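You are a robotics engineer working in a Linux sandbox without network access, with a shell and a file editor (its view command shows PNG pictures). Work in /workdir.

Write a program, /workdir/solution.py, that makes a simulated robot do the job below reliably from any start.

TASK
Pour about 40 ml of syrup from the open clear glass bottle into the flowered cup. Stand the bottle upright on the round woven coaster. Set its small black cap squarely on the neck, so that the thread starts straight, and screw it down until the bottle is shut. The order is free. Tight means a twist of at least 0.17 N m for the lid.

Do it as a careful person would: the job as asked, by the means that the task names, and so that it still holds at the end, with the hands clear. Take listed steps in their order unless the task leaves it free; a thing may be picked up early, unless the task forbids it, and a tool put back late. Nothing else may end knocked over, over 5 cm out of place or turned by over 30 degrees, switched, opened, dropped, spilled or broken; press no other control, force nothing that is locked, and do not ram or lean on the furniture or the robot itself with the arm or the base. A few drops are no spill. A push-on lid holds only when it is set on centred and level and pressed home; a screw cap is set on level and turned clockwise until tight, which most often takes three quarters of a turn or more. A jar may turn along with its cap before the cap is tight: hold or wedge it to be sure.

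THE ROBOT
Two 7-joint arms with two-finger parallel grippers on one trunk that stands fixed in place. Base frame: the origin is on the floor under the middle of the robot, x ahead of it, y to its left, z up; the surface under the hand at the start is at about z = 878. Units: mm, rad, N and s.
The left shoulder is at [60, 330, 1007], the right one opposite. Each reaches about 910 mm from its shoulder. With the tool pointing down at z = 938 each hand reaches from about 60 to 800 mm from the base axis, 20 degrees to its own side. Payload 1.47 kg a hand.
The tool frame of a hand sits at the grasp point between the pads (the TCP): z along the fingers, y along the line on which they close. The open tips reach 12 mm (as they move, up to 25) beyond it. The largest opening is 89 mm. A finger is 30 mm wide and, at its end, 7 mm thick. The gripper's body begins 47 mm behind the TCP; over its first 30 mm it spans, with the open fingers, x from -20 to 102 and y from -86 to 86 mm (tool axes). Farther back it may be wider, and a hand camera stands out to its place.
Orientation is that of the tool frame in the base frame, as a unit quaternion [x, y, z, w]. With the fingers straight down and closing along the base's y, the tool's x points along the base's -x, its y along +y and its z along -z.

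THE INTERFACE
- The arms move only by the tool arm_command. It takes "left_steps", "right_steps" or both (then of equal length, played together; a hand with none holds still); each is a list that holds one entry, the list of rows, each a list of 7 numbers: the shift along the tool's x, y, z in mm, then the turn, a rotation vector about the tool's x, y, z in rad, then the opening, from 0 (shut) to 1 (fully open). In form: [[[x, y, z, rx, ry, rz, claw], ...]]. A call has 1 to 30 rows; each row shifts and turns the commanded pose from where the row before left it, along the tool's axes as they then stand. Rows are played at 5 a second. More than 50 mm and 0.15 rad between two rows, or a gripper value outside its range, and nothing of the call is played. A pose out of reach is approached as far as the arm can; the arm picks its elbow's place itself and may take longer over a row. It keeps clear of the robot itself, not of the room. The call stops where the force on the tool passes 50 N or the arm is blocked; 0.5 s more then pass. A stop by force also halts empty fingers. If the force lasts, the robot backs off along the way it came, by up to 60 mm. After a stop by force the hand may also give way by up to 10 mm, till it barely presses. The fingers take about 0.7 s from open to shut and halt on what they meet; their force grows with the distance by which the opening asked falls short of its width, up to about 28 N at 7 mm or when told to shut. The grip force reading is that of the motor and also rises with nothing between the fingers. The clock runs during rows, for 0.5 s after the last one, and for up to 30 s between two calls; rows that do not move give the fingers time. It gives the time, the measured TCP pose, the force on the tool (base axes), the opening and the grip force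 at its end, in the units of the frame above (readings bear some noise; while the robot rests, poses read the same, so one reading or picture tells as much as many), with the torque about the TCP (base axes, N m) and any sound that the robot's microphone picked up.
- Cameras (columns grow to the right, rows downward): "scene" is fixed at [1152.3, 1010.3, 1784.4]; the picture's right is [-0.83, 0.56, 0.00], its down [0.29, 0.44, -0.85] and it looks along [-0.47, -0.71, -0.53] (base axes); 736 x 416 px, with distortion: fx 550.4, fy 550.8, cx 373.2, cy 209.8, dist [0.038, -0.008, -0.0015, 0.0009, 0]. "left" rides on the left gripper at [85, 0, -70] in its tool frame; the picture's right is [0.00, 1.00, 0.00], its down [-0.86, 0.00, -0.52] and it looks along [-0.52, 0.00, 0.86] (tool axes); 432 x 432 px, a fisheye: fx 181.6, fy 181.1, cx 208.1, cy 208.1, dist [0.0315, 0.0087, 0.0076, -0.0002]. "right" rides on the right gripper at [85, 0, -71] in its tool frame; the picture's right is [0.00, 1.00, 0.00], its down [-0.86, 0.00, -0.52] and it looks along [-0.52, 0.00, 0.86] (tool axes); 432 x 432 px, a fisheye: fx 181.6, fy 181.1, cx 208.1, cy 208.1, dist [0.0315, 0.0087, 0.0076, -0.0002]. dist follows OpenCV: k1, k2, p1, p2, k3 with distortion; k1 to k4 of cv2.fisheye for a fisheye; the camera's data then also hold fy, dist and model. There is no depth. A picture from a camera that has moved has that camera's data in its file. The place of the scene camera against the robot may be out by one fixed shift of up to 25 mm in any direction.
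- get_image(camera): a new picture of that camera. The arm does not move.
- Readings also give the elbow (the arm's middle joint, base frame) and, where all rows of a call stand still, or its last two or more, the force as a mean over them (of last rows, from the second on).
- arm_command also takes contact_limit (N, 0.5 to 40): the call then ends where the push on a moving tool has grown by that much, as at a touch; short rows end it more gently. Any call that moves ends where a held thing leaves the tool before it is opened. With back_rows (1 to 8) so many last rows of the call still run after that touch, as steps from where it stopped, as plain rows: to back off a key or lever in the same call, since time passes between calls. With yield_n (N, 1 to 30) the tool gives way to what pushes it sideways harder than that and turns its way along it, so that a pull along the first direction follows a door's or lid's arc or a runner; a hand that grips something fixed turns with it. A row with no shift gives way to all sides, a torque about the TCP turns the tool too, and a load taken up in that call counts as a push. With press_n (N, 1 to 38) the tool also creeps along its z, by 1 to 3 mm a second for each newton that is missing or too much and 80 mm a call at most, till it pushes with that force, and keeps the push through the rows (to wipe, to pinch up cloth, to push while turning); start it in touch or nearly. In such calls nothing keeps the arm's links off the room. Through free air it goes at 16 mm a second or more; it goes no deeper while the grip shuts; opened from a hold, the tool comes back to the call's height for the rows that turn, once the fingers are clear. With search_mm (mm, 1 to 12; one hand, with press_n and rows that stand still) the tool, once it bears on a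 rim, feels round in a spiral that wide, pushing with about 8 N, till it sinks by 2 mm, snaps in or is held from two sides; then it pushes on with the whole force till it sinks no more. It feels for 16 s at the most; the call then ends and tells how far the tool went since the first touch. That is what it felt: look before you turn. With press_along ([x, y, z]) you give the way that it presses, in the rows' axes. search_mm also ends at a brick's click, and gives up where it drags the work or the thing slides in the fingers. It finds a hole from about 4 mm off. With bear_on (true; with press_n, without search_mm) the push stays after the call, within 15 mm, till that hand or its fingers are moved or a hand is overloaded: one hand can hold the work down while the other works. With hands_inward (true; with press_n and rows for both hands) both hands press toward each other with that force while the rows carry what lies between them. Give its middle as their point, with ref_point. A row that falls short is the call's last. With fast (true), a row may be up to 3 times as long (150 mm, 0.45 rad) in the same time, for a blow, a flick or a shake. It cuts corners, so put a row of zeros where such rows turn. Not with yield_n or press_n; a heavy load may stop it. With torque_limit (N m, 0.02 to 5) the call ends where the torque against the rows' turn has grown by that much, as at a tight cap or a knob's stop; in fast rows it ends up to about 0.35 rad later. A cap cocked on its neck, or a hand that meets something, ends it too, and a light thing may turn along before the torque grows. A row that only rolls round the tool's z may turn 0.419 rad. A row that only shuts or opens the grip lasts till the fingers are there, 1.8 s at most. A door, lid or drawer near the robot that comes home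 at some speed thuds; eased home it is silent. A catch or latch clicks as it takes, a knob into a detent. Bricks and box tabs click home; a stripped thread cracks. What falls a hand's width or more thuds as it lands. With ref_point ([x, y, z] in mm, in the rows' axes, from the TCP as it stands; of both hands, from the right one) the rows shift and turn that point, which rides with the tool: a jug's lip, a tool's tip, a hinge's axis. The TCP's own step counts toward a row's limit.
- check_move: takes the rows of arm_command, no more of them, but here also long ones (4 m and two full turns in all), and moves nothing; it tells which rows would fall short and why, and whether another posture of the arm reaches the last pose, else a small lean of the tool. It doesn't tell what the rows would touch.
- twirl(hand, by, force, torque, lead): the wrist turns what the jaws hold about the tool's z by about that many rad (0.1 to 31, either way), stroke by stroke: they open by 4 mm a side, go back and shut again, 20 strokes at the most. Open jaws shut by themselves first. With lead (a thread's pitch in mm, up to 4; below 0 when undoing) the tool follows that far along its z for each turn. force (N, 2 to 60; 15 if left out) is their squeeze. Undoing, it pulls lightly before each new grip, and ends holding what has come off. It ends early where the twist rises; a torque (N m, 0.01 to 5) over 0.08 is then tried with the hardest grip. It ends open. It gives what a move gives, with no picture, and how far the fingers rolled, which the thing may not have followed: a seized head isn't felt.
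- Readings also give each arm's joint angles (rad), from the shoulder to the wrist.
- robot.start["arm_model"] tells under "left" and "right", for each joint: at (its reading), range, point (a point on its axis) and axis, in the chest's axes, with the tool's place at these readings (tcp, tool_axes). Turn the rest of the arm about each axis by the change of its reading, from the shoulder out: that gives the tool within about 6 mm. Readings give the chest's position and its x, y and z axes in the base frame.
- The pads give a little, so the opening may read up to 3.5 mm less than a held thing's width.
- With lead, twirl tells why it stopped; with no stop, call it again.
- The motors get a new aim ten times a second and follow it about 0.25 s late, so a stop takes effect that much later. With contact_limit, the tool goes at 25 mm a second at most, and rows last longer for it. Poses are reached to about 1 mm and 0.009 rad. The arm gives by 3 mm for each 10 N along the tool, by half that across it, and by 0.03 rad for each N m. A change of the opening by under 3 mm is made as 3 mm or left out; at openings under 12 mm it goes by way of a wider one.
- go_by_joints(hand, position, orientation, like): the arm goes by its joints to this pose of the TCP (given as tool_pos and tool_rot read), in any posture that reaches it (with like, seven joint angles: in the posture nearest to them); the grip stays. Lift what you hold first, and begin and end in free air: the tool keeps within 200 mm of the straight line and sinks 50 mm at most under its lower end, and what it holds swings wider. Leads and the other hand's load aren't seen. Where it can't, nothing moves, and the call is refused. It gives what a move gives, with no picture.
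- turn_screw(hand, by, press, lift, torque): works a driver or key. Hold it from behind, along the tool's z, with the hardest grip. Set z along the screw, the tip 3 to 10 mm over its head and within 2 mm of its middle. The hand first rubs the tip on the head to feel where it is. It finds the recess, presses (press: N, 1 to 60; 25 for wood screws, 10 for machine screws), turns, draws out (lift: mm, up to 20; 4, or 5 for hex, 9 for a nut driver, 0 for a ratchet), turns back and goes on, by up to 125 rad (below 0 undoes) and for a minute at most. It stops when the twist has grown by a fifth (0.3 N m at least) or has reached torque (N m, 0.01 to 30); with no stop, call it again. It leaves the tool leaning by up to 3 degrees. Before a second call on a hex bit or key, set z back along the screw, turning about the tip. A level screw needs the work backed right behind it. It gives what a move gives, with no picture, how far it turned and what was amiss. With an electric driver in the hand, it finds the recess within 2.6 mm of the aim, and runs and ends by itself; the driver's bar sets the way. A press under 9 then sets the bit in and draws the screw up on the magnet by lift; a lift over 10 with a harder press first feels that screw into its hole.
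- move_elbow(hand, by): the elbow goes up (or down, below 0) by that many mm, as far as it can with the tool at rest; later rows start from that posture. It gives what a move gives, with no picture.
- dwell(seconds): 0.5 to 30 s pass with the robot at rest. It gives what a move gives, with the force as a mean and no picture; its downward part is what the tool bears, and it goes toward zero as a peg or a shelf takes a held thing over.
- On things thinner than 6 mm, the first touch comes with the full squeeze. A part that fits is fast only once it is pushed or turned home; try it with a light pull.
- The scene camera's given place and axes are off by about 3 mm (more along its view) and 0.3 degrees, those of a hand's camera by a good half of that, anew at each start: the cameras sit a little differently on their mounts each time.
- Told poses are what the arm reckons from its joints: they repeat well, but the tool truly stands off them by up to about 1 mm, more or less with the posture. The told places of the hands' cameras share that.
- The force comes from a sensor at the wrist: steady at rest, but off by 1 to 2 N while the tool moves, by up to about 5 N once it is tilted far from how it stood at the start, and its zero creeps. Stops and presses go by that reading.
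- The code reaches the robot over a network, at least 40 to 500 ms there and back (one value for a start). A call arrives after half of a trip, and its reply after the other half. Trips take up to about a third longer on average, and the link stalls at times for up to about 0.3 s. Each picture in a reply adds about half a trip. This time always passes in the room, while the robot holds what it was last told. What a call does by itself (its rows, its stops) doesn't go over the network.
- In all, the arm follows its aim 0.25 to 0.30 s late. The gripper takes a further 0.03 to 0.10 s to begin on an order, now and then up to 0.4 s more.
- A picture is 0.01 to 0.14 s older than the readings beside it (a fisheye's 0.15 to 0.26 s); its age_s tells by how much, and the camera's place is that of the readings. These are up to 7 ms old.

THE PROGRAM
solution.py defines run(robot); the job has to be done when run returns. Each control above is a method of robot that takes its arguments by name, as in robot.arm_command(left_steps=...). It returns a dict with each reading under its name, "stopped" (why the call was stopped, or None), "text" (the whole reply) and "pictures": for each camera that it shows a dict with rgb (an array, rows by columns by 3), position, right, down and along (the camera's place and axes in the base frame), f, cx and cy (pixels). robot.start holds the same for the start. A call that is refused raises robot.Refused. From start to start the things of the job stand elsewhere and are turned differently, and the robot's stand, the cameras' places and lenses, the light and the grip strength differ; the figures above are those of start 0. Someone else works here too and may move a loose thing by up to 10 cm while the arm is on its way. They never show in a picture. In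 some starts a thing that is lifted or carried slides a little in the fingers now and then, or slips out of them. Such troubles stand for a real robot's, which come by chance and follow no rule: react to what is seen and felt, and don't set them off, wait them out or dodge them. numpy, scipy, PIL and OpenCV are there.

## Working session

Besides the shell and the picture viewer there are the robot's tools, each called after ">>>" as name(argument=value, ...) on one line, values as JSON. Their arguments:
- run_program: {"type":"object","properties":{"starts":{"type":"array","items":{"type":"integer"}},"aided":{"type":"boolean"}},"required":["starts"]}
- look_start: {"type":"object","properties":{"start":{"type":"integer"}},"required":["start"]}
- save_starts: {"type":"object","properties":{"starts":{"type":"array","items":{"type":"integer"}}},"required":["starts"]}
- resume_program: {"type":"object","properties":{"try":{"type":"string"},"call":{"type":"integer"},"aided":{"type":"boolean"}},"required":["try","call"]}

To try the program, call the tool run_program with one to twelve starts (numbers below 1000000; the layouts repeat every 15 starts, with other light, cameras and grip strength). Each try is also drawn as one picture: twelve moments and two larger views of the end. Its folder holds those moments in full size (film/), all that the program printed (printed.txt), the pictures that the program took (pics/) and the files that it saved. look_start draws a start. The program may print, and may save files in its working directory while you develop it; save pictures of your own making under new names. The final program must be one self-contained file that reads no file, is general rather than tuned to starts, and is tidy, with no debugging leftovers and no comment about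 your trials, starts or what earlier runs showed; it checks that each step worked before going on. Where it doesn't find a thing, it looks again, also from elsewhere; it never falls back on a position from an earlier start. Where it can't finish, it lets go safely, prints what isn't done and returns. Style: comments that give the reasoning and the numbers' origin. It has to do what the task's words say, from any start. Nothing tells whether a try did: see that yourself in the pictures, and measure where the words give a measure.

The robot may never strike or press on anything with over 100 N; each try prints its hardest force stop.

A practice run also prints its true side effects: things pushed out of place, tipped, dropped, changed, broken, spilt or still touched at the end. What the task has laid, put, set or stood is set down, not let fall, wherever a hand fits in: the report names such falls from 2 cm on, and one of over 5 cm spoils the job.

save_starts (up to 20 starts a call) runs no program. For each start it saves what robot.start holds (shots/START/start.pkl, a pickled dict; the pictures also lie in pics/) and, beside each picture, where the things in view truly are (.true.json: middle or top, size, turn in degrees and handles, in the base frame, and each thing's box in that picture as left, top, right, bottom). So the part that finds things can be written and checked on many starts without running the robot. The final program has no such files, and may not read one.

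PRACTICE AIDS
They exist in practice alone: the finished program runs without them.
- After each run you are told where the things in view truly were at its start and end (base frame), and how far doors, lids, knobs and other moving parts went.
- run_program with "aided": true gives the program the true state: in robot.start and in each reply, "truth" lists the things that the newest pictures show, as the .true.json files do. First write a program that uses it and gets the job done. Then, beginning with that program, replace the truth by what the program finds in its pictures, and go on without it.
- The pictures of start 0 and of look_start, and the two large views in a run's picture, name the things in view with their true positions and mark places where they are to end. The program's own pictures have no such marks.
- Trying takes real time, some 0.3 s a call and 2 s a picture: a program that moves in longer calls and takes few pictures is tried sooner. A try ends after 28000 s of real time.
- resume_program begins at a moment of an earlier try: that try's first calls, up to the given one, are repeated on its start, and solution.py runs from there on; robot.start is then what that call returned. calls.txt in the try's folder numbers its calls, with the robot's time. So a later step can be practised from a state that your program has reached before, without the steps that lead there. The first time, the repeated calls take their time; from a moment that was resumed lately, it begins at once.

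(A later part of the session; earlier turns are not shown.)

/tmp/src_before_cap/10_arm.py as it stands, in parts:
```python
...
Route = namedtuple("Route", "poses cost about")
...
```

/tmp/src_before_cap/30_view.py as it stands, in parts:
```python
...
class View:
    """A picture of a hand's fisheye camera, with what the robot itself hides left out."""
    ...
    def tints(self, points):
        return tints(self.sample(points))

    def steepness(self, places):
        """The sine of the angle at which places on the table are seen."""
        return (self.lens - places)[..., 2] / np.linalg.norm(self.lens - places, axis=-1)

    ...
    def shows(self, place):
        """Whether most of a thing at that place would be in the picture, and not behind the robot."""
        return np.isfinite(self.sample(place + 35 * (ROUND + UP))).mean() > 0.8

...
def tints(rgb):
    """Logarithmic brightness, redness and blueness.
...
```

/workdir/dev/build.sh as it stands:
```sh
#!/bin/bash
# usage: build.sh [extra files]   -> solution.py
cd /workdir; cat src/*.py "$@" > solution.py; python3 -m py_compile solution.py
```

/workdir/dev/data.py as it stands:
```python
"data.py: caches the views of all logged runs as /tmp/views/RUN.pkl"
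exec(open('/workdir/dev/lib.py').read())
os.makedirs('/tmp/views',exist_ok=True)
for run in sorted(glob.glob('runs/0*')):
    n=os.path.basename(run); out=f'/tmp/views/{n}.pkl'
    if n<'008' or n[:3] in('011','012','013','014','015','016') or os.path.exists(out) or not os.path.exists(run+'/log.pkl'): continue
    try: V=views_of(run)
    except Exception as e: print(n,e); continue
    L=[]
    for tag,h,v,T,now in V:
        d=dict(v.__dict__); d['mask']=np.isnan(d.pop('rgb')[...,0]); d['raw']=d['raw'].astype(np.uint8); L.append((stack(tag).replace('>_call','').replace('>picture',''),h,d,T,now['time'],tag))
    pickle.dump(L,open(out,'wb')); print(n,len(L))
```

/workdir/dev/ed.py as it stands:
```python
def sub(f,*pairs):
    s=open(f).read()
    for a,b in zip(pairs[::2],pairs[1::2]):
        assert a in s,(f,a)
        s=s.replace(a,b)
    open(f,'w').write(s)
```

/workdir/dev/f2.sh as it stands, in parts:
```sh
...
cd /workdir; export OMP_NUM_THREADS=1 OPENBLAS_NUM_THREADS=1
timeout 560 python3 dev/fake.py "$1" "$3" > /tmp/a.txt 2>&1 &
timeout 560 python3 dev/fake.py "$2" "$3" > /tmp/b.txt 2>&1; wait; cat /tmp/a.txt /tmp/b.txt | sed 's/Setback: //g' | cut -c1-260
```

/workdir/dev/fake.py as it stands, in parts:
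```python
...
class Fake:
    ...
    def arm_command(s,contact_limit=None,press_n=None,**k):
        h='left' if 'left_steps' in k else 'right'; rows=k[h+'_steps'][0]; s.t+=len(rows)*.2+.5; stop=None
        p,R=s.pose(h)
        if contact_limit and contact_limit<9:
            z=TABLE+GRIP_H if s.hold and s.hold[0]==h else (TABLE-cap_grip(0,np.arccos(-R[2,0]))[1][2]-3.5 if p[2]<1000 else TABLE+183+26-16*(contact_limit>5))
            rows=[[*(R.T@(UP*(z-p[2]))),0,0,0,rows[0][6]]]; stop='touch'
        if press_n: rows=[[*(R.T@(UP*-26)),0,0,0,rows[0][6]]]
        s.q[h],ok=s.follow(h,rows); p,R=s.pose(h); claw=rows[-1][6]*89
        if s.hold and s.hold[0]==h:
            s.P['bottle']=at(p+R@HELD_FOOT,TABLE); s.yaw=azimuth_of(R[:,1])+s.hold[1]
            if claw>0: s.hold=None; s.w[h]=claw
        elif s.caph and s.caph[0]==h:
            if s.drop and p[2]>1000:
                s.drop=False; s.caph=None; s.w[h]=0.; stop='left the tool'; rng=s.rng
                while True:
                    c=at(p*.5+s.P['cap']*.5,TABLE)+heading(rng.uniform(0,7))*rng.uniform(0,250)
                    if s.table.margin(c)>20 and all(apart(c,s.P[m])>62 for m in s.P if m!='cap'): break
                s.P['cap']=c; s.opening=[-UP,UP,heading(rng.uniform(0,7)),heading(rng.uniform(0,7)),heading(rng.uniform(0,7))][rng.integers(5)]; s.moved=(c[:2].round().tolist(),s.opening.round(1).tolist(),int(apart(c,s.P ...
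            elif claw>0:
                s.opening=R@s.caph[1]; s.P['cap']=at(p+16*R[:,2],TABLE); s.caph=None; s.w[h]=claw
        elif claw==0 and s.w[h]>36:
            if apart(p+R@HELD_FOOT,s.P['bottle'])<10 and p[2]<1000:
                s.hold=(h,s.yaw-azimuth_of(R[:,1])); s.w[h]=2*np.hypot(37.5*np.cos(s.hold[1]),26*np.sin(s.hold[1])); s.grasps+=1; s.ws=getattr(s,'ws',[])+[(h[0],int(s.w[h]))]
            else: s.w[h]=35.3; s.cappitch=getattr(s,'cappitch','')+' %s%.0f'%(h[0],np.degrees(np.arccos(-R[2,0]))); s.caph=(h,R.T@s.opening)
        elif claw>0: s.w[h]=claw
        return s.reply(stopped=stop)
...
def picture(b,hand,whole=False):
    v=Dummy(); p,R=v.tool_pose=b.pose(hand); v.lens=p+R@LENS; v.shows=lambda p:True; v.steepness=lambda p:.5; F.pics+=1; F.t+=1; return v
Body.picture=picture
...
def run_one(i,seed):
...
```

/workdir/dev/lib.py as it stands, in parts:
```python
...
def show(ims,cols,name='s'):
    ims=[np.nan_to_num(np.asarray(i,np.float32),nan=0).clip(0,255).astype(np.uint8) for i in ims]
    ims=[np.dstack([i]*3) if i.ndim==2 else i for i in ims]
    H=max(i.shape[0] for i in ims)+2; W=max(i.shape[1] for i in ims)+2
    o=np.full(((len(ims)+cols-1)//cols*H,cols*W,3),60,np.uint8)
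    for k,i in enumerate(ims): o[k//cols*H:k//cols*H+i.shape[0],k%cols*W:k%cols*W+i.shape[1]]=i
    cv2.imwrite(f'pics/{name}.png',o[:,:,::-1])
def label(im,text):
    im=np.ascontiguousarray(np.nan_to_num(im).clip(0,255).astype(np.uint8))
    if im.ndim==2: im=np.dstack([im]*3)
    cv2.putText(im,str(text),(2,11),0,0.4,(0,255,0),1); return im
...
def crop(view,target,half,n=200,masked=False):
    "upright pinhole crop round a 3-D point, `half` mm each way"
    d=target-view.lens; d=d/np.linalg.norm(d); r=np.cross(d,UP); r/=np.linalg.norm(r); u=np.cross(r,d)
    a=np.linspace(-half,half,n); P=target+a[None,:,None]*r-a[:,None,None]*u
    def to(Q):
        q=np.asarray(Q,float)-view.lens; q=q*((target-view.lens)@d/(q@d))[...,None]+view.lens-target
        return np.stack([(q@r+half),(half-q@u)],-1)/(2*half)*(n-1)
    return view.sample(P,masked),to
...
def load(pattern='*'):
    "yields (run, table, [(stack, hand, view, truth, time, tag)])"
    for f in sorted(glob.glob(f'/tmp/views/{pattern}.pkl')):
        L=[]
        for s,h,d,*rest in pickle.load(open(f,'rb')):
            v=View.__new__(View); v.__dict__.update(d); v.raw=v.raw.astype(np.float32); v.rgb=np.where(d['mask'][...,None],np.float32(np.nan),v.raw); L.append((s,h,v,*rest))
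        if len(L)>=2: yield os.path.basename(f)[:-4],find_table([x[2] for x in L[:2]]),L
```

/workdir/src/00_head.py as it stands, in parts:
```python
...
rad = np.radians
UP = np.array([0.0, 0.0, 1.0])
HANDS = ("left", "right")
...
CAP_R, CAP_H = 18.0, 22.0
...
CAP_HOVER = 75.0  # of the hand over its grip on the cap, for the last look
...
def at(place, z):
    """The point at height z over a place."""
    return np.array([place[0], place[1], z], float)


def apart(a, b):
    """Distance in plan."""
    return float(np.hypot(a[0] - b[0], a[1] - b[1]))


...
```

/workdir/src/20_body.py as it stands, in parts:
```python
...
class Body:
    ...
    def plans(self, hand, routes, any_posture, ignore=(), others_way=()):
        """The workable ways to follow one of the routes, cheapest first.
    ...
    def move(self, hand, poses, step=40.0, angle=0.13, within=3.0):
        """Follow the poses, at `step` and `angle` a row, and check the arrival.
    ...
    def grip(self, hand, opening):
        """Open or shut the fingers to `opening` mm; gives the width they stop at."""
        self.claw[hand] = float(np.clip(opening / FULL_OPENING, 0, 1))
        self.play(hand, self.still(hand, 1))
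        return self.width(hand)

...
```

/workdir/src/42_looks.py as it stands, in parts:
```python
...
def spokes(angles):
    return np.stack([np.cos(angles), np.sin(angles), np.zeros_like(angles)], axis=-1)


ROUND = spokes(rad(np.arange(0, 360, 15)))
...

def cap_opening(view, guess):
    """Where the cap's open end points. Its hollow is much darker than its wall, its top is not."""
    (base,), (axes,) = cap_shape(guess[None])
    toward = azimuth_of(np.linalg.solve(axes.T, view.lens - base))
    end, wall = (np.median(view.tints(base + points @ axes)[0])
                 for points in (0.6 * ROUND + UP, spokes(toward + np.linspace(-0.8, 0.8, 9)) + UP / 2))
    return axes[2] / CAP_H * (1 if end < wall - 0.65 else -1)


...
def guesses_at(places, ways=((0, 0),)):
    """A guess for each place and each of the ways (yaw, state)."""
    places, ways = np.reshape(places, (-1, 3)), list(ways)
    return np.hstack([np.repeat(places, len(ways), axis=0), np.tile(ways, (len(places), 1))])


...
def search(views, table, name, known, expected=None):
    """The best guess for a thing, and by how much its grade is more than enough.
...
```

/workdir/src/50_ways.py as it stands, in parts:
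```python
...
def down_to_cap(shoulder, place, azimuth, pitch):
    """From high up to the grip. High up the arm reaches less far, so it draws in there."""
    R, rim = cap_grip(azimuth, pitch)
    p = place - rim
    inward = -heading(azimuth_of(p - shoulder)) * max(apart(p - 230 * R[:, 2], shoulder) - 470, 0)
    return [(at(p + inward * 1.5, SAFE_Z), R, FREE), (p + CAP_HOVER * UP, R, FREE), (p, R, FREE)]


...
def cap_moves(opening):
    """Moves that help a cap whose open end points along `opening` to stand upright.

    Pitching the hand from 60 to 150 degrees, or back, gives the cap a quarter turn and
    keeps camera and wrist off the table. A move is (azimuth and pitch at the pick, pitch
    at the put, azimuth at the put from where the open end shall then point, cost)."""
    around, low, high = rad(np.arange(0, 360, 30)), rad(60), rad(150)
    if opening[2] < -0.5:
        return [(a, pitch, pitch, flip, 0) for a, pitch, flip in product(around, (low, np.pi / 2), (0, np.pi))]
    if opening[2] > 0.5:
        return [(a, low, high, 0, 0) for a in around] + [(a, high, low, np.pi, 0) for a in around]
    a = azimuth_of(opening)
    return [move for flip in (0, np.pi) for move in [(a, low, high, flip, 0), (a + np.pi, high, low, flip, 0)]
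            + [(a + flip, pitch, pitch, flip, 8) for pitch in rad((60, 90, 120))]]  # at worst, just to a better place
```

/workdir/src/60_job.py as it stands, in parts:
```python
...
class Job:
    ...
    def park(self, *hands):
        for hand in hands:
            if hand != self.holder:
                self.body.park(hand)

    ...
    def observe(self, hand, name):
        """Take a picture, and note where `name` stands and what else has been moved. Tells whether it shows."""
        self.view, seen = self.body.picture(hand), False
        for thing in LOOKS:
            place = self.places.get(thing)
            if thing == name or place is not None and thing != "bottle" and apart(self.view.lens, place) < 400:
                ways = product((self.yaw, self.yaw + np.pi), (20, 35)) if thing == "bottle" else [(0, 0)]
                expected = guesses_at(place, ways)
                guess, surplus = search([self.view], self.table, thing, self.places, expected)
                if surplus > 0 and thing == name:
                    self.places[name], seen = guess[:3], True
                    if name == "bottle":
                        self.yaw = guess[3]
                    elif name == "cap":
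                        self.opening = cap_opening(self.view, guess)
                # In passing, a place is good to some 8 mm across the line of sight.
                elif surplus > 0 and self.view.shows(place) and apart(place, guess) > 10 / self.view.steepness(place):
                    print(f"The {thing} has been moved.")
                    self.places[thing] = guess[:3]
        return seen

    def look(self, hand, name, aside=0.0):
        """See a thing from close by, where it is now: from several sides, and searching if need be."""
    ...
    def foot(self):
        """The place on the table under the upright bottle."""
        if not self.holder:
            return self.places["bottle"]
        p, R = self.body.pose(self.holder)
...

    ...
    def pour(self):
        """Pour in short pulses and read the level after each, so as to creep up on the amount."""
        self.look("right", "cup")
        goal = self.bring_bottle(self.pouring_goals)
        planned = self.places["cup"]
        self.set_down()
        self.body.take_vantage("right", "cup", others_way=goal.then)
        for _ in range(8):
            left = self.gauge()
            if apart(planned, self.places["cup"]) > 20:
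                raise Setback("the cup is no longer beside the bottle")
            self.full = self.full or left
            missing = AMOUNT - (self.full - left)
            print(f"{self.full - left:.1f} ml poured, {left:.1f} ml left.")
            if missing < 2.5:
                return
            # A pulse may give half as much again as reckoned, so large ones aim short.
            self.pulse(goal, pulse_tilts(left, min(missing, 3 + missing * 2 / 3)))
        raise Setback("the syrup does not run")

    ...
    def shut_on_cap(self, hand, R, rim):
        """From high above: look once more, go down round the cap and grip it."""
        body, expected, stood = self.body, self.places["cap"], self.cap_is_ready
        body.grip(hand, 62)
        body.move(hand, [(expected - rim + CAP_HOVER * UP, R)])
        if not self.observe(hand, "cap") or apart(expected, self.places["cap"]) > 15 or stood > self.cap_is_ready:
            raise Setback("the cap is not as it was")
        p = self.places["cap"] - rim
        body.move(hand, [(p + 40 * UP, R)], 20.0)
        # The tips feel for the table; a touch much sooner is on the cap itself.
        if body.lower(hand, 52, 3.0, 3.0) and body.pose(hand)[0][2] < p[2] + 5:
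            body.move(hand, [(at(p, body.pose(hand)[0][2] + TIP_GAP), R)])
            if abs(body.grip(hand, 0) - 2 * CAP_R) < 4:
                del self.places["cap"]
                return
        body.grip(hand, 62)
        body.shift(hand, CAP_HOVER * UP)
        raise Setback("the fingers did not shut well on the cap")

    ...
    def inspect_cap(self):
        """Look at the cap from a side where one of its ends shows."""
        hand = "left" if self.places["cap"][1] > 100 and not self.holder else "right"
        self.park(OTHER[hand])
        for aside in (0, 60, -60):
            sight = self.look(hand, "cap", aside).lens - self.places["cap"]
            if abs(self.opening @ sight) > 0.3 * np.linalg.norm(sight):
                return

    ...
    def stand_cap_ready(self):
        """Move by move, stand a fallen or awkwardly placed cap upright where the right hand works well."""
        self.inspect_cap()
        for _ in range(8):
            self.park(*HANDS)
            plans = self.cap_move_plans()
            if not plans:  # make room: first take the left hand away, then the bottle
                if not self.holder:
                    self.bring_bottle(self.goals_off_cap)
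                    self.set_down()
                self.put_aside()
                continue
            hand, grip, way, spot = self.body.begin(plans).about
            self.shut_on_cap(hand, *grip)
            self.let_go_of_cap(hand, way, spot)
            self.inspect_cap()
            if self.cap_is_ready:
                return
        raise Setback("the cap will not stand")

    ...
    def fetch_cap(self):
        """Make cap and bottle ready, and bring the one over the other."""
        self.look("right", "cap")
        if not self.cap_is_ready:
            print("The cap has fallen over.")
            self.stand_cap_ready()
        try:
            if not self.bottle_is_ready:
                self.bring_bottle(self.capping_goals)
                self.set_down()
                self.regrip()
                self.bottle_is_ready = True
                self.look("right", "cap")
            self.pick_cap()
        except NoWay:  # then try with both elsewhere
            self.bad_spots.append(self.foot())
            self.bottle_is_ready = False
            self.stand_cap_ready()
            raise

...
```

```bash
cd /workdir && python3 - <<'E'
exec(open('dev/ed.py').read())
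sub('src/42_looks.py','''    end, wall = (np.median(view.tints(base + points @ axes)[0])
                 for points in (0.6 * ROUND + UP, spokes(toward + np.linspace(-0.8, 0.8, 9)) + UP / 2))
    return axes[2] / CAP_H * (1 if end < wall - 0.65 else -1)''','''    end = view.tints(base + (np.vstack([0.3 * ROUND, 0.6 * ROUND]) + UP) @ axes)[0]
    wall = view.tints(base + (spokes(toward + np.linspace(-0.8, 0.8, 9)) + UP / 2) @ axes)[0]
    return axes[2] / CAP_H * (1 if np.percentile(end, 20) < np.median(wall) - 0.55 else -1)''',
'''Its hollow is much darker than its wall, its top is not."""''','''Its hollow is under half as bright as its wall; its top is not."""''')
sub('src/60_job.py','''                    elif name == "cap":
''','''                    elif name == "cap" and self.view.steepness(place) > STEEP:
''','''        """Look at the cap from a side where one of its ends shows."""''','''        """Look at the cap steeply, and from a side where one of its ends shows."""''',
'''            if abs(self.opening @ sight) > 0.3 * np.linalg.norm(sight):
                return''','''            sight /= np.linalg.norm(sight)
            if sight[2] > STEEP and abs(self.opening @ sight) > 0.28:
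                return''',
'for aside in (0, 60, -60):\n            sight','for aside in (0, 60, -60, 110):\n            sight',
'''        self.look("right", "cap")
        if not self.cap_is_ready:''','''        self.inspect_cap()
        if not self.cap_is_ready:''',
'''        self.inspect_cap()
        for _ in range(8):
            self.park(*HANDS)''','''        for _ in range(8):
            self.park(*HANDS)''')
sub('src/42_looks.py','''def cap_opening(''','''STEEP = np.sin(rad(57))  # seen from nearer 45 degrees, a lying cap has the outline of a standing one


def cap_opening(''')
sub('dev/fake.py','v.steepness=lambda p:.5','v.steepness=lambda p:View.steepness(v,p)')
E
dev/f2.sh 'range(0,15,2)' 'range(1,15,2)' '[101]'
```

```text
0 101 ([475.0, -23.0], [0.0, 0.0, 1.0], 78) cpu 34 sim 472 pics 49 7  r90 l60 r60 r90 ['cap>fetch_cap>pick_cap>move'] Done.
2 101 ([511.0, -213.0], [-0.0, -1.0, 0.0], 96) cpu 41 sim 426 pics 50 8  r90 r150 r90 ['cap>fetch_cap>pick_cap>move'] Done.
4 101 ([690.0, -140.0], [-0.4, -0.9, 0.0], 284) cpu 60 sim 472 pics 54 8  r90 r60 r60 r90 ['cap>fetch_cap>pick_cap>move'] Done.
6 101 ([694.0, -280.0], [-0.3, -1.0, 0.0], 310) cpu 28 sim 361 pics 41 5  r90 r60 r60 r90 ['cap>fetch_cap>pick_cap>move'] Done.
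8 101 ([480.0, -161.0], [0.7, -0.7, 0.0], 80) cpu 81 sim 592 pics 70 12  r90 r150 r90 ['pour>gauge>regrip>move', 'cap>fetch_cap>bring_bot>begin', 'cap>fetch_cap>pick_cap>move'] Done.
10 101 ([588.0, -64.0], [1.0, 0.1, 0.0], 280) cpu 67 sim 488 pics 59 8  r90 r90 r150 r90 ['cap>fetch_cap>bring_bot>begin', 'cap>fetch_cap>pick_cap>move'] Done.
12 101 ([491.0, -110.0], [-0.3, -1.0, 0.0], 133) cpu 52 sim 455 pics 52 8  r90 r60 r90 ['cap>fetch_cap>pick_cap>move'] Done.
14 101 ([559.0, -232.0], [-0.9, 0.5, 0.0], 118) cpu 36 sim 406 pics 45 6  r90 r60 r90 ['cap>fetch_cap>pick_cap>move'] Done.
1 101 ([552.0, -98.0], [0.3, 1.0, 0.0], 107) cpu 451 sim 2089 pics 311 60  r90 ['cap>fetch_cap>pick_cap>move', 'cap>fetch_cap>stand_cap'] Not done: screw the cap on, stand the bottle on the coaster.
3 101 ([576.0, -116.0], [0.0, 0.0, 1.0], 133) cpu 44 sim 435 pics 48 6  r90 r150 r150 r90 ['cap>fetch_cap>pick_cap>move'] Done.
5 101 ([587.0, 5.0], [-0.4, -0.9, 0.0], 189) cpu 41 sim 434 pics 50 8  r75 l60 r90 ['cap>fetch_cap>pick_cap>move'] Done.
```

```bash
cd /workdir && cat > /tmp/t.py <<'E'
import sys; sys.argv=['x']
src=open('/workdir/dev/fake.py').read().split("if __name__")[0]; exec(src)
import builtins
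_p=Job.cap_move_plans; N=[0]
def cp(s):
    b=s.body; cap=s.places['cap']
    _sl=b.shortlist
    def sl(*a,**k):
        r=_sl(*a,**k); builtins.print('stages',[(x[0][:2].round().tolist(),round(np.degrees(x[1]))) for x in r]); return r
    b.shortlist=sl; r=_p(s); del b.shortlist
    builtins.print('plans',len(r),s.holder,{k:v[:2].round().tolist() for k,v in s.places.items()})
    for h in HANDS:
        rs=[Route(down_to_cap(b.arms[h].shoulder,cap,a,p),0,(round(np.degrees(a)),round(np.degrees(p)))) for a,p,*_ in cap_moves(s.opening)]
        builtins.print(h,'picks',{pl.route.about:round(pl.cost,1) for pl in b.plans(h,rs,True,ignore=['cap'])[::-1]})
    N[0]+=1
    if N[0]>=3: raise SystemExit
    return r
Job.cap_move_plans=cp
run_one(1,101)
E
timeout 400 python3 /tmp/t.py
```

```text
stages [([565.0, -300.0], 90), ([565.0, -300.0], 270), ([520.0, -255.0], 270), ([520.0, -255.0], 90), ([520.0, -300.0], 135), ([520.0, -300.0], 270), ([520.0, -300.0], 90), ([565.0, -255.0], 270), ([565.0, -300.0], 180), ([565.0, -255.0], 90), ([520.0, -300.0], 315), ([565.0, -300.0], 0), ([475.0, -255.0], 225), ([520.0, -255.0], 0), ([520.0, -255.0], 180), ([475.0, -255.0], 45), ([565.0, -255.0], 180), ([565.0, -255.0], 315), ([565.0, -255.0], 135), ([565.0, -255.0], 0)]
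plans 0 left {'tray': [1176.0, -50.0], 'cup': [674.0, -120.0], 'coaster': [415.0, 110.0], 'bottle': [445.0, -94.0], 'cap': [552.0, -98.0]}
left picks {}
right picks {}
stages [([565.0, -300.0], 90), ([565.0, -300.0], 270), ([520.0, -255.0], 270), ([520.0, -255.0], 90), ([520.0, -300.0], 135), ([520.0, -300.0], 270), ([520.0, -300.0], 90), ([475.0, -255.0], 135), ([475.0, -255.0], 315), ([565.0, -255.0], 270), ([565.0, -300.0], 180), ([565.0, -255.0], 90), ([520.0, -300.0], 315), ([565.0, -300.0], 0), ([475.0, -255.0], 225), ([520.0, -255.0], 0), ([520.0, -255.0], 180), ([475.0, -255.0], 45), ([565.0, -255.0], 180), ([565.0, -255.0], 315)]
plans 0 None {'tray': [1176.0, -50.0], 'cup': [674.0, -120.0], 'coaster': [415.0, 110.0], 'bottle': [445.0, -94.0], 'cap': [552.0, -98.0]}
left picks {}
right picks {}
stages [([565.0, -255.0], 135), ([520.0, -255.0], 315), ([520.0, -255.0], 135), ([520.0, -255.0], 90), ([520.0, -255.0], 270), ([520.0, -255.0], 270), ([520.0, -210.0], 135), ([475.0, -210.0], 135), ([475.0, -165.0], 135), ([475.0, -210.0], 90), ([565.0, -300.0], 135), ([565.0, -255.0], 315), ([520.0, -255.0], 90), ([475.0, -210.0], 270), ([475.0, -165.0], 90), ([475.0, -165.0], 270), ([520.0, -255.0], 135), ([520.0, -210.0], 315), ([475.0, -210.0], 90), ([565.0, -300.0], 90)]
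plans 0 None {'tray': [1176.0, -50.0], 'cup': [674.0, -120.0], 'coaster': [415.0, 110.0], 'bottle': [589.0, 120.0], 'cap': [552.0, -98.0]}
left picks {}
right picks {}
```

```bash
cd /workdir && python3 - <<'E'
exec(open('dev/ed.py').read())
sub('src/50_ways.py','''    return [move for flip in (0, np.pi) for move in [(a, low, high, flip, 0), (a + np.pi, high, low, flip, 0)]
            + [(a + flip, pitch, pitch, flip, 8) for pitch in rad((60, 90, 120))]]  # at worst, just to a better place
''','''    turns = [move for flip in (0, np.pi) for move in ((a, low, high, flip, 0), (a + np.pi, high, low, flip, 0))]
    # At worst it is only taken to a better place, gripped across or by its two ends.
    return turns + [(a + flip, pitch, pitch, flip, 8) for flip, pitch in product(around[::3], rad((60, 90, 120)))]
''')
sub('src/60_job.py','''        body.grip(hand, 62)
        body.move(hand, [(expected - rim + CAP_HOVER * UP, R)])''','''        width = CAP_H if abs(self.opening @ R[:, 1]) > 0.7 else 2 * CAP_R
        body.grip(hand, 62)
        body.move(hand, [(expected - rim + CAP_HOVER * UP, R)])''',
'abs(body.grip(hand, 0) - 2 * CAP_R) < 4','abs(body.grip(hand, 0) - width) < 4',
'''            if not plans:  # make room: first take the left hand away, then the bottle
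''','''            if not plans and (self.holder or apart(self.foot(), self.places["cap"]) < 200):
                # Make room: first take the left hand away, then the bottle.
''')
E
cat > dev/f3.sh <<'E'
#!/bin/bash
# f3.sh STARTS SEEDS_A SEEDS_B : long fake runs in the background
cd /workdir; export OMP_NUM_THREADS=1 OPENBLAS_NUM_THREADS=1
python3 dev/fake.py "$1" "$2" > /tmp/a.txt 2>&1 &
python3 dev/fake.py "$1" "$3" > /tmp/b.txt 2>&1; wait; cat /tmp/a.txt /tmp/b.txt | sed 's/Setback: //g' | cut -c1-250
E
chmod +x dev/f3.sh; dev/f2.sh '[1,7,11]' '[9,13]' '[101]'
```

```text
1 101 ([552.0, -98.0], [0.3, 1.0, 0.0], 107) cpu 46 sim 378 pics 43 5  r90 r90 r90 r90 r90 r90 r90 r90 ['cap>fetch_cap>pick_cap>move', 'cap>fetch_cap>stand_cap>shut_on_c'] Not done: screw the cap on, stand the bottle on the coaster.
7 101 ([662.0, -166.0], [0.0, 0.0, 1.0], 228) cpu 41 sim 441 pics 50 6  r90 r150 r150 r90 ['pour>bring_bot>take_bott>carry>move', 'cap>fetch_cap>pick_cap>move'] Done.
11 101 ([557.0, -263.0], [1.0, 0.1, 0.0], 82) cpu 56 sim 488 pics 58 9  r90 r150 r90 ['cap>fetch_cap>pick_cap>move'] Done.
9 101 ([545.0, -203.0], [-0.0, -0.0, -1.0], 134) cpu 24 sim 353 pics 41 6  r90 r90 ['cap>fetch_cap>pick_cap>move'] Done.
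13 101 ([497.0, -102.0], [0.0, 0.0, 1.0], 67) cpu 29 sim 380 pics 43 5  r90 r150 r150 r90 ['cap>fetch_cap>pick_cap>move'] Done.
```

```bash
cd /workdir && python3 - <<'E'
exec(open('dev/ed.py').read())
sub('dev/fake.py','else: s.w[h]=35.3;','else: s.w[h]=35.3 if abs(s.opening@R[:,1])<.7 else 21.5;')
E
timeout 300 python3 dev/fake.py '[1]' '[101]' | cut -c1-200; dev/build.sh dev/logger.py
```

```text
1 101 ([552.0, -98.0], [0.3, 1.0, 0.0], 107) cpu 28 sim 377 pics 42 5  r90 r90 r150 r90 ['cap>fetch_cap>pick_cap>move'] Done.
```

>>> run_program(starts=[31,32,48,34,35,39,40,41,42,43,44,53], aided=true)

```text
start 31: the program ran to its end; ended at 328 s after 176 calls; force stops 0; side effects: none; picture: runs/030_start31/film.png
truly, at the start (base frame, mm): syrup bottle middle [497.0, -187.0, 971.0], turned -42.0 degrees; floral cup middle [685.0, -104.0, 914.0], turned 57.0 degrees; woven coaster middle [415.0, 110.0, 883.0], turned -76.0 degrees; lid middle [580.0, -200.0, 891.0], turned -90.0 degrees
truly, at the end (base frame, mm): syrup bottle middle [419.0, 109.0, 977.0], turned -1.0 degrees; floral cup middle [685.0, -104.0, 914.0], turned 57.0 degrees; woven coaster middle [415.0, 110.0, 883.0], turned -76.0 degrees; lid middle [419.0, 109.0, 1061.0], turned 84.0 degrees
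truly, parts that move: salt mill top turns from 0 (shut) to 360 (open) degrees: 0 at the start, 0 to 0 on the way, 0 at the end
0.0 ml poured, 103.2 ml left.
29.9 ml poured, 73.2 ml left.
38.7 ml poured, 64.5 ml left.
  151 289.4 cap>screw_cap twirl the twist at the wrist rose to the torque asked for {'fingers rolled': 4.416, 'strokes': 4} 
The cap is tight after 253 degrees.
Done.
calls 176 time 327.6

start 32: the program ran to its end; ended at 597 s after 345 calls; force stops 0; side effects: none; picture: runs/030_start32/film.png
truly, at the start (base frame, mm): syrup bottle middle [856.0, -224.0, 971.0], turned -128.0 degrees; floral cup middle [665.0, 177.0, 914.0], turned 126.0 degrees; woven coaster middle [467.0, -85.0, 883.0], turned 22.0 degrees; lid middle [630.0, -200.0, 891.0], turned -90.0 degrees
truly, at the end (base frame, mm): syrup bottle middle [464.0, -90.0, 977.0], turned -130.0 degrees; floral cup middle [665.0, 177.0, 914.0], turned 126.0 degrees; woven coaster middle [467.0, -85.0, 883.0], turned 22.0 degrees; lid middle [464.0, -90.0, 1061.0], turned -37.0 degrees
truly, parts that move: salt mill top turns from 0 (shut) to 360 (open) degrees: 0 at the start, 0 to 0 on the way, 0 at the end; turntable turns from 0 (shut) to 360 (open) degrees: 0 at the start, 0 to 0 on the way, 0 at the end
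0.0 ml poured, 85.5 ml left.
34.5 ml poured, 51.1 ml left.
39.2 ml poured, 46.4 ml left.
  206 392.9 cap>screw_cap twirl the twist at the wrist rose to the torque asked for {'fingers rolled': 3.683, 'strokes': 3} 
The cap is tight after 211 degrees.
Setback: the coaster is not under the bottle.
Setback: the coaster is not under the bottle.
Setback: the coaster is not under the bottle.
Done.
calls 345 time 596.7

start 48: the program ran to its end; ended at 517 s after 302 calls; force stops 0; side effects: none; picture: runs/030_start48/film.png
truly, at the start (base frame, mm): syrup bottle middle [790.0, -97.0, 971.0], turned 46.0 degrees; floral cup middle [398.0, 112.0, 914.0], turned -109.0 degrees; woven coaster middle [665.0, -8.0, 883.0], turned -152.0 degrees; lid middle [580.0, -150.0, 891.0], turned -90.0 degrees
truly, at the end (base frame, mm): syrup bottle middle [667.0, -11.0, 977.0], turned 103.0 degrees; floral cup middle [398.0, 112.0, 914.0], turned -108.0 degrees; woven coaster middle [665.0, -8.0, 883.0], turned -152.0 degrees
truly, parts that move: salt mill top turns from 0 (shut) to 360 (open) degrees: 0 at the start, 0 to 0 on the way, 0 at the end; turntable turns from 0 (shut) to 360 (open) degrees: 0 at the start, 0 to 0 on the way, 0 at the end
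0.0 ml poured, 89.5 ml left.
33.4 ml poured, 56.1 ml left.
The bottle slid 24 mm in the fingers.
37.9 ml poured, 51.7 ml left.
  198 355.0 cap>screw_cap twirl the twist at the wrist rose to the torque asked for {'fingers rolled': 3.7, 'strokes': 3} 
The cap is tight after 212 degrees.
Setback: the coaster is not under the bottle.
The bottle slid 25 mm in the fingers.
Done.
calls 302 time 517.4

start 34: the program ran to its end; ended at 450 s after 235 calls; force stops 0; side effects: none; picture: runs/030_start34/film.png
truly, at the start (base frame, mm): syrup bottle middle [832.0, 92.0, 971.0], turned -126.0 degrees; floral cup middle [575.0, 110.0, 914.0], turned 125.0 degrees; woven coaster middle [374.0, 65.0, 883.0], turned -99.0 degrees; lid middle [530.0, 0.0, 891.0], turned -90.0 degrees
truly, at the end (base frame, mm): syrup bottle middle [370.0, 60.0, 977.0], turned -94.0 degrees; floral cup middle [575.0, 110.0, 914.0], turned 125.0 degrees; woven coaster middle [374.0, 65.0, 883.0], turned -99.0 degrees; lid middle [370.0, 60.0, 1061.0], turned -35.0 degrees
truly, parts that move: salt mill top turns from 0 (shut) to 360 (open) degrees: 0 at the start, 0 to 0 on the way, 0 at the end; turntable turns from 0 (shut) to 360 (open) degrees: 0 at the start, 0 to 0 on the way, 0 at the end
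0.0 ml poured, 100.2 ml left.
The bottle slid 28 mm in the fingers.
33.9 ml poured, 66.3 ml left.
39.2 ml poured, 61.0 ml left.
  202 405.1 cap>screw_cap twirl the twist at the wrist rose to the torque asked for {'fingers rolled': 4.433, 'strokes': 4} 
The cap is tight after 254 degrees.
Done.
calls 235 time 450.1

start 35: the program ran to its end; ended at 407 s after 209 calls; force stops 0; side effects: none; picture: runs/030_start35/film.png
truly, at the start (base frame, mm): syrup bottle middle [886.0, -114.0, 971.0], turned 138.0 degrees; floral cup middle [749.0, 176.0, 914.0], turned -148.0 degrees; woven coaster middle [355.0, 168.0, 883.0], turned 62.0 degrees; lid middle [530.0, -100.0, 891.0], turned -90.0 degrees
truly, at the end (base frame, mm): syrup bottle middle [359.0, 167.0, 977.0], turned 71.0 degrees; floral cup middle [749.0, 176.0, 914.0], turned -148.0 degrees; woven coaster middle [355.0, 168.0, 883.0], turned 62.0 degrees; lid middle [359.0, 167.0, 1061.0], turned 17.0 degrees
truly, parts that move: salt mill top turns from 0 (shut) to 360 (open) degrees: 0 at the start, 0 to 0 on the way, 0 at the end; turntable turns from 0 (shut) to 360 (open) degrees: 0 at the start, 0 to 0 on the way, 0 at the end
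0.0 ml poured, 104.0 ml left.
35.3 ml poured, 68.6 ml left.
41.2 ml poured, 62.8 ml left.
  186 370.4 cap>screw_cap twirl the twist at the wrist rose to the torque asked for {'fingers rolled': 4.468, 'strokes': 5} 
The cap is tight after 256 degrees.
Done.
calls 209 time 406.9

start 39: the program ran to its end; ended at 446 s after 245 calls; force stops 0; side effects: none; picture: runs/030_start39/film.png
truly, at the start (base frame, mm): syrup bottle middle [885.0, -90.0, 971.0], turned -99.0 degrees; floral cup middle [697.0, 297.0, 914.0], turned 70.0 degrees; woven coaster middle [417.0, -32.0, 883.0], turned 139.0 degrees
truly, at the end (base frame, mm): syrup bottle middle [416.0, -33.0, 977.0], turned -123.0 degrees; floral cup middle [697.0, 297.0, 914.0], turned 70.0 degrees; woven coaster middle [417.0, -32.0, 883.0], turned 139.0 degrees; lid middle [416.0, -33.0, 1061.0], turned -38.0 degrees
truly, parts that move: salt mill top turns from 0 (shut) to 360 (open) degrees: 0 at the start, 0 to 0 on the way, 0 at the end; turntable turns from 0 (shut) to 360 (open) degrees: 0 at the start, 0 to 0 on the way, 0 at the end
0.0 ml poured, 106.6 ml left.
36.5 ml poured, 70.2 ml left.
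38.8 ml poured, 67.9 ml left.
  184 356.1 cap>screw_cap twirl the twist at the wrist rose to the torque asked for {'fingers rolled': 4.276, 'strokes': 4} 
The cap is tight after 245 degrees.
Setback: the coaster is not under the bottle.
Done.
calls 245 time 445.5

start 40: the program ran to its end; ended at 448 s after 217 calls; force stops 0; side effects: none; picture: runs/030_start40/film.png
truly, at the start (base frame, mm): syrup bottle middle [683.0, -347.0, 971.0], turned -133.0 degrees; floral cup middle [589.0, 69.0, 914.0], turned -60.0 degrees; woven coaster middle [392.0, -112.0, 883.0], turned 84.0 degrees; lid middle [580.0, -200.0, 891.0], turned -90.0 degrees
truly, at the end (base frame, mm): syrup bottle middle [391.0, -119.0, 977.0], turned 125.0 degrees; floral cup middle [589.0, 69.0, 914.0], turned -60.0 degrees; woven coaster middle [392.0, -112.0, 883.0], turned 84.0 degrees; lid middle [391.0, -119.0, 1061.0], turned 10.0 degrees
truly, parts that move: salt mill top turns from 0 (shut) to 360 (open) degrees: 0 at the start, 0 to 0 on the way, 0 at the end
0.0 ml poured, 108.4 ml left.
34.5 ml poured, 73.9 ml left.
38.7 ml poured, 69.7 ml left.
  181 389.5 cap>screw_cap twirl the twist at the wrist rose to the torque asked for {'fingers rolled': 4.294, 'strokes': 4} 
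The cap is tight after 246 degrees.
The bottle slid 26 mm in the fingers.
Done.
calls 217 time 448.1

start 41: the program ran to its end; ended at 332 s after 178 calls; force stops 0; side effects: none; picture: runs/030_start41/film.png
truly, at the start (base frame, mm): syrup bottle middle [799.0, -87.0, 971.0], turned -53.0 degrees; floral cup middle [498.0, 144.0, 914.0], turned -166.0 degrees; woven coaster middle [519.0, -114.0, 883.0], turned -146.0 degrees
truly, at the end (base frame, mm): syrup bottle middle [519.0, -117.0, 977.0], turned -126.0 degrees; floral cup middle [498.0, 144.0, 914.0], turned -166.0 degrees; woven coaster middle [519.0, -114.0, 883.0], turned -146.0 degrees; lid middle [519.0, -117.0, 1061.0], turned 5.0 degrees
truly, parts that move: salt mill top turns from 0 (shut) to 360 (open) degrees: 0 at the start, 0 to 0 on the way, 0 at the end; turntable turns from 0 (shut) to 360 (open) degrees: 0 at the start, 0 to 0 on the way, 0 at the end
0.0 ml poured, 86.9 ml left.
34.5 ml poured, 52.4 ml left.
40.0 ml poured, 46.9 ml left.
  153 293.0 cap>screw_cap twirl the twist at the wrist rose to the torque asked for {'fingers rolled': 4.398, 'strokes': 4} 
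The cap is tight after 252 degrees.
Done.
calls 178 time 332.2

start 42: the program ran to its end; ended at 334 s after 130 calls; force stops 0; side effects: none; picture: runs/030_start42/film.png
truly, at the start (base frame, mm): syrup bottle middle [779.0, -60.0, 971.0], turned 80.0 degrees; floral cup middle [677.0, 31.0, 914.0], turned 0.0 degrees; woven coaster middle [412.0, -125.0, 883.0], turned -135.0 degrees; lid middle [580.0, -150.0, 891.0], turned -90.0 degrees
truly, at the end (base frame, mm): syrup bottle middle [779.0, -60.0, 971.0], turned 80.0 degrees; floral cup middle [677.0, 31.0, 914.0], turned 0.0 degrees; woven coaster middle [412.0, -125.0, 883.0], turned -135.0 degrees
truly, parts that move: salt mill top turns from 0 (shut) to 360 (open) degrees: 0 at the start, 0 to 0 on the way, 0 at the end
Setback: no clear way for the arm.
Setback: no clear way for the arm.
Setback: no clear way for the arm.
Setback: no clear way for the arm.
Setback: no clear way for the arm.
Setback: no clear way for the arm.
Setback: no clear way for the arm.
Setback: no clear way for the arm.
Not done: pour the syrup, screw the cap on, stand the bottle on the coaster.
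calls 130 time 334.0

start 43: the program ran to its end; ended at 422 s after 218 calls; force stops 0; side effects: none; picture: runs/030_start43/film.png
truly, at the start (base frame, mm): syrup bottle middle [681.0, -244.0, 971.0], turned 3.0 degrees; floral cup middle [575.0, 231.0, 914.0], turned -121.0 degrees; woven coaster middle [411.0, -164.0, 883.0], turned 100.0 degrees; lid middle [580.0, -150.0, 891.0], turned -90.0 degrees
truly, at the end (base frame, mm): syrup bottle middle [412.0, -165.0, 977.0], turned -96.0 degrees; floral cup middle [575.0, 231.0, 914.0], turned -121.0 degrees; woven coaster middle [411.0, -164.0, 883.0], turned 100.0 degrees; lid middle [412.0, -165.0, 1061.0], turned 14.0 degrees
truly, parts that move: salt mill top turns from 0 (shut) to 360 (open) degrees: 0 at the start, 0 to 0 on the way, 0 at the end
0.0 ml poured, 84.7 ml left.
33.3 ml poured, 51.4 ml left.
The bottle slid 23 mm in the fingers.
The bottle slid 23 mm in the fingers.
38.1 ml poured, 46.6 ml left.
  188 341.0 cap>seat_cap>play arm_command stopped in row 8 (right hand): it sank and bears again, or is held from two sides; the commanded pose is now the measured one {'the right tool went since the first touch': [-0.7, -1.5, -15.1]} 
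  191 377.7 cap>screw_cap twirl the twist at the wrist rose to the torque asked for {'fingers rolled': 4.451, 'strokes': 4} 
The cap is tight after 255 degrees.
Done.
calls 218 time 422.1

start 44: the program ran to its end; ended at 449 s after 256 calls; force stops 0; side effects: none; picture: runs/030_start44/film.png
truly, at the start (base frame, mm): syrup bottle middle [766.0, 144.0, 971.0], turned 75.0 degrees; floral cup middle [643.0, 332.0, 914.0], turned 123.0 degrees; woven coaster middle [461.0, 115.0, 883.0], turned -45.0 degrees
truly, at the end (base frame, mm): syrup bottle middle [463.0, 108.0, 977.0], turned -116.0 degrees; floral cup middle [643.0, 332.0, 914.0], turned 123.0 degrees; woven coaster middle [461.0, 115.0, 883.0], turned -45.0 degrees; lid middle [463.0, 107.0, 1061.0], turned 136.0 degrees
truly, parts that move: salt mill top turns from 0 (shut) to 360 (open) degrees: 0 at the start, 0 to 0 on the way, 0 at the end; turntable turns from 0 (shut) to 360 (open) degrees: 0 at the start, 0 to 0 on the way, 0 at the end
0.0 ml poured, 96.1 ml left.
32.5 ml poured, 63.7 ml left.
41.4 ml poured, 54.7 ml left.
  181 347.4 cap>screw_cap twirl the twist at the wrist rose to the torque asked for {'fingers rolled': 4.241, 'strokes': 4} 
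The cap is tight after 243 degrees.
Setback: the bottle is not on the coaster.
  205 None stand_on_coaster>look>take_vantage>go_to_one_of>begin>in_reach check_move None {} right hand would fall short: row 2 (row 2: the arm would meet the other arm; short by 93.0 mm and 0.0 rad; another posture of the arm reaches the last pose)
  207 None stand_on_coaster>look>take_vantage>go_to_one_of>begin>begin>in_reach check_move None {} right hand would fall short: row 2 (row 2: the arm would meet the other arm; short by 95.0 mm and 0.0 rad; another posture of the arm reaches the last pose)
  209 None stand_on_coaster>look>take_vantage>go_to_one_of>begin>begin>begin>in_reach check_move None {} right hand would fall short: row 2 (row 2: the arm would meet the other arm; short by 32.0 mm and 0.0 rad; no clear posture reaches the last pose from here)
  211 None stand_on_coaster>look>take_vantage>go_to_one_of>begin>begin>begin>begin>in_reach check_move None {} right hand would fall short: row 2 (row 2: the arm would meet the other arm; short by 32.0 mm and 0.0 rad; no clear posture reaches the last pose from here)
Done.
calls 256 time 448.8

start 53: the program ran to its end; ended at 369 s after 190 calls; force stops 0; side effects: none; picture: runs/030_start53/film.png
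truly, at the start (base frame, mm): syrup bottle middle [771.0, -39.0, 971.0], turned -71.0 degrees; floral cup middle [678.0, 75.0, 914.0], turned 99.0 degrees; woven coaster middle [347.0, -55.0, 883.0], turned 137.0 degrees; lid middle [530.0, -100.0, 891.0], turned -90.0 degrees
truly, at the end (base frame, mm): syrup bottle middle [353.0, -53.0, 977.0], turned -127.0 degrees; floral cup middle [678.0, 75.0, 914.0], turned 99.0 degrees; woven coaster middle [347.0, -55.0, 883.0], turned 137.0 degrees; lid middle [353.0, -53.0, 1061.0], turned -42.0 degrees
truly, parts that move: salt mill top turns from 0 (shut) to 360 (open) degrees: 0 at the start, 0 to 0 on the way, 0 at the end; turntable turns from 0 (shut) to 360 (open) degrees: 0 at the start, 0 to 0 on the way, 0 at the end
The cap has been moved.
0.0 ml poured, 112.2 ml left.
37.9 ml poured, 74.4 ml left.
  165 337.4 cap>screw_cap twirl the twist at the wrist rose to the torque asked for {'fingers rolled': 4.171, 'strokes': 4} 
The cap is tight after 239 degrees.
Done.
calls 190 time 369.4
```

```bash
cd /workdir && python3 dev/data.py >/dev/null; python3 dev/chk.py runs/030_* >/dev/null; cp pics/s.png pics/levels.png; V=1 python3 dev/chk.py runs/030_start53 | head -12;  V=1 python3 dev/chk.py runs/030_start42 | head -9; cat > dev/v8.py <<'E'
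exec(open('/workdir/dev/lib.py').read())
ims=[]
for name,table,L in load(sys.argv[1]):
    for s,h,v,T,t,tag in L:
        if s=='stand_on_coaster>observe':
            n='coaster' if tag[1] else 'bottle'; P=at(T[n]['centre'],tag[2][n][2])
            g,sp=search([v],table,n,tag[2],guesses_at(tag[2][n],[(0,0)] if n=='coaster' else product((rad(T[n]['yaw']),rad(T[n]['yaw'])+np.pi),(20,35))))
            print(name,n,(g[:2]-P[:2]).round(1),round(sp,2),round(v.steepness(P),2))
            im,to=crop(v,P+(20 if n=='bottle' else 5)*UP,80,150,True); ims.append(label(im,f'{name[-2:]} {n[:3]} {sp:.2f} {apart(g,P):.0f}'))
show(ims,8)
E
python3 dev/v8.py '030*'
```

```text
runs/030_start53
   5 8.4 survey l {}
   10 17.0 survey r {'cup': [6.4, 0.0], 'bottle': [-2.8, 1.2], 'cap': [-2.8, 11.5], 'coaster': [4.0, -0.8]}
   14 27.9 pour>look>observe r {'cup': [2.7, 1.3], 'cap': [2.8, 1.5]}
   20 35.4 g_bottle>take_bottle>inspect_bottle>look>observe r {'bottle': [3.0, 3.0]}
   26 48.8 g_bottle>take_bottle>inspect_bottle>look>observe r {'bottle': [5.0, -1.0]}
   35 82.3 >bring_bottle>take_bottle>grasp>close_in>observe r {'bottle': [5.0, 2.5]}
   38 85.9 >bring_bottle>take_bottle>grasp>close_in>observe r {'bottle': [3.2, 2.2]}
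   44 93.4 pour>bring_bottle>take_bottle>carry>lift r {}
   55 120.0 g_bottle>take_bottle>inspect_bottle>look>observe l {'bottle': [0.9, 3.5]}
   59 124.7 g_bottle>take_bottle>inspect_bottle>look>observe l {'bottle': [-1.1, 2.2]}
   66 137.8 >bring_bottle>take_bottle>grasp>close_in>observe l {'bottle': [-0.8, 3.5]}
runs/030_start42
   5 8.4 survey l {}
   10 17.0 survey r {'cup': [-2.8, -5.8], 'bottle': [-5.5, -1.5], 'cap': [-3.0, -1.5], 'coaster': [0.5, -4.8]}
   14 27.8 pour>look>observe r {'cup': [-2.8, -4.2]}
   20 35.2 g_bottle>take_bottle>inspect_bottle>look>observe r {'bottle': [-1.8, -4.5]}
   26 49.2 g_bottle>take_bottle>inspect_bottle>look>observe r {'bottle': [-1.5, -2.5]}
   34 82.8 pour>look>observe r {'cup': [-3.5, -4.0]}
   38 88.3 g_bottle>take_bottle>inspect_bottle>look>observe r {'bottle': [-2.0, -4.8]}
   42 93.3 g_bottle>take_bottle>inspect_bottle>look>observe r {'bottle': [-2.0, -3.0]}
030_start31 coaster [-1.2  0.8] 0.51 0.58
030_start31 bottle [-2.   0.4] 0.21 0.4
030_start32 coaster [-29.8  44.2] -0.12 0.56
030_start32 coaster [0.8 9.2] -0.11 0.57
030_start32 coaster [4.5 8. ] -0.11 0.57
030_start32 coaster [2.2 8.5] 0.17 0.57
030_start32 bottle [3.2 6.5] 0.23 0.4
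030_start34 coaster [-0.2  9. ] 0.28 0.56
030_start34 bottle [2.3 7.3] 0.25 0.41
030_start35 coaster [-5.  -3.8] 0.01 0.58
030_start35 bottle [-2.5 -5.5] 0.22 0.4
030_start39 coaster [-0.2  5.2] -0.05 0.57
030_start39 coaster [-1.8  7. ] 0.2 0.56
030_start39 bottle [-0.2  3.9] 0.19 0.39
030_start40 coaster [-5.2  4. ] 0.45 0.57
030_start40 bottle [-3.2  3.2] 0.25 0.39
030_start41 coaster [-0.5  4.5] 0.36 0.58
030_start41 bottle [1.3 0.9] 0.19 0.4
030_start43 coaster [-2.5  2.2] 0.18 0.57
030_start43 bottle [-0.3  0.5] 0.25 0.4
030_start44 coaster [-1.8 -3. ] 0.52 0.56
030_start44 bottle [3.8 6.5] -0.0 0.4
030_start44 coaster [4.  1.5] 0.37 0.59
030_start44 bottle [0.2 1.2] 0.21 0.4
030_start48 coaster [0.2 4.2] -0.16 0.58
030_start48 coaster [0.2 3.5] 0.03 0.57
030_start48 bottle [-3.5  1.9] 0.19 0.39
030_start53 coaster [0.  3.5] 0.29 0.56
030_start53 bottle [3.5 2.9] 0.22 0.4Traceback (most recent call last):
  File "/workdir/dev/chk.py", line 19, in <module>
    show(ims,6)
    ~~~~^^^^^^^
  File "<string>", line 20, in show
ValueError: max() iterable argument is empty
```

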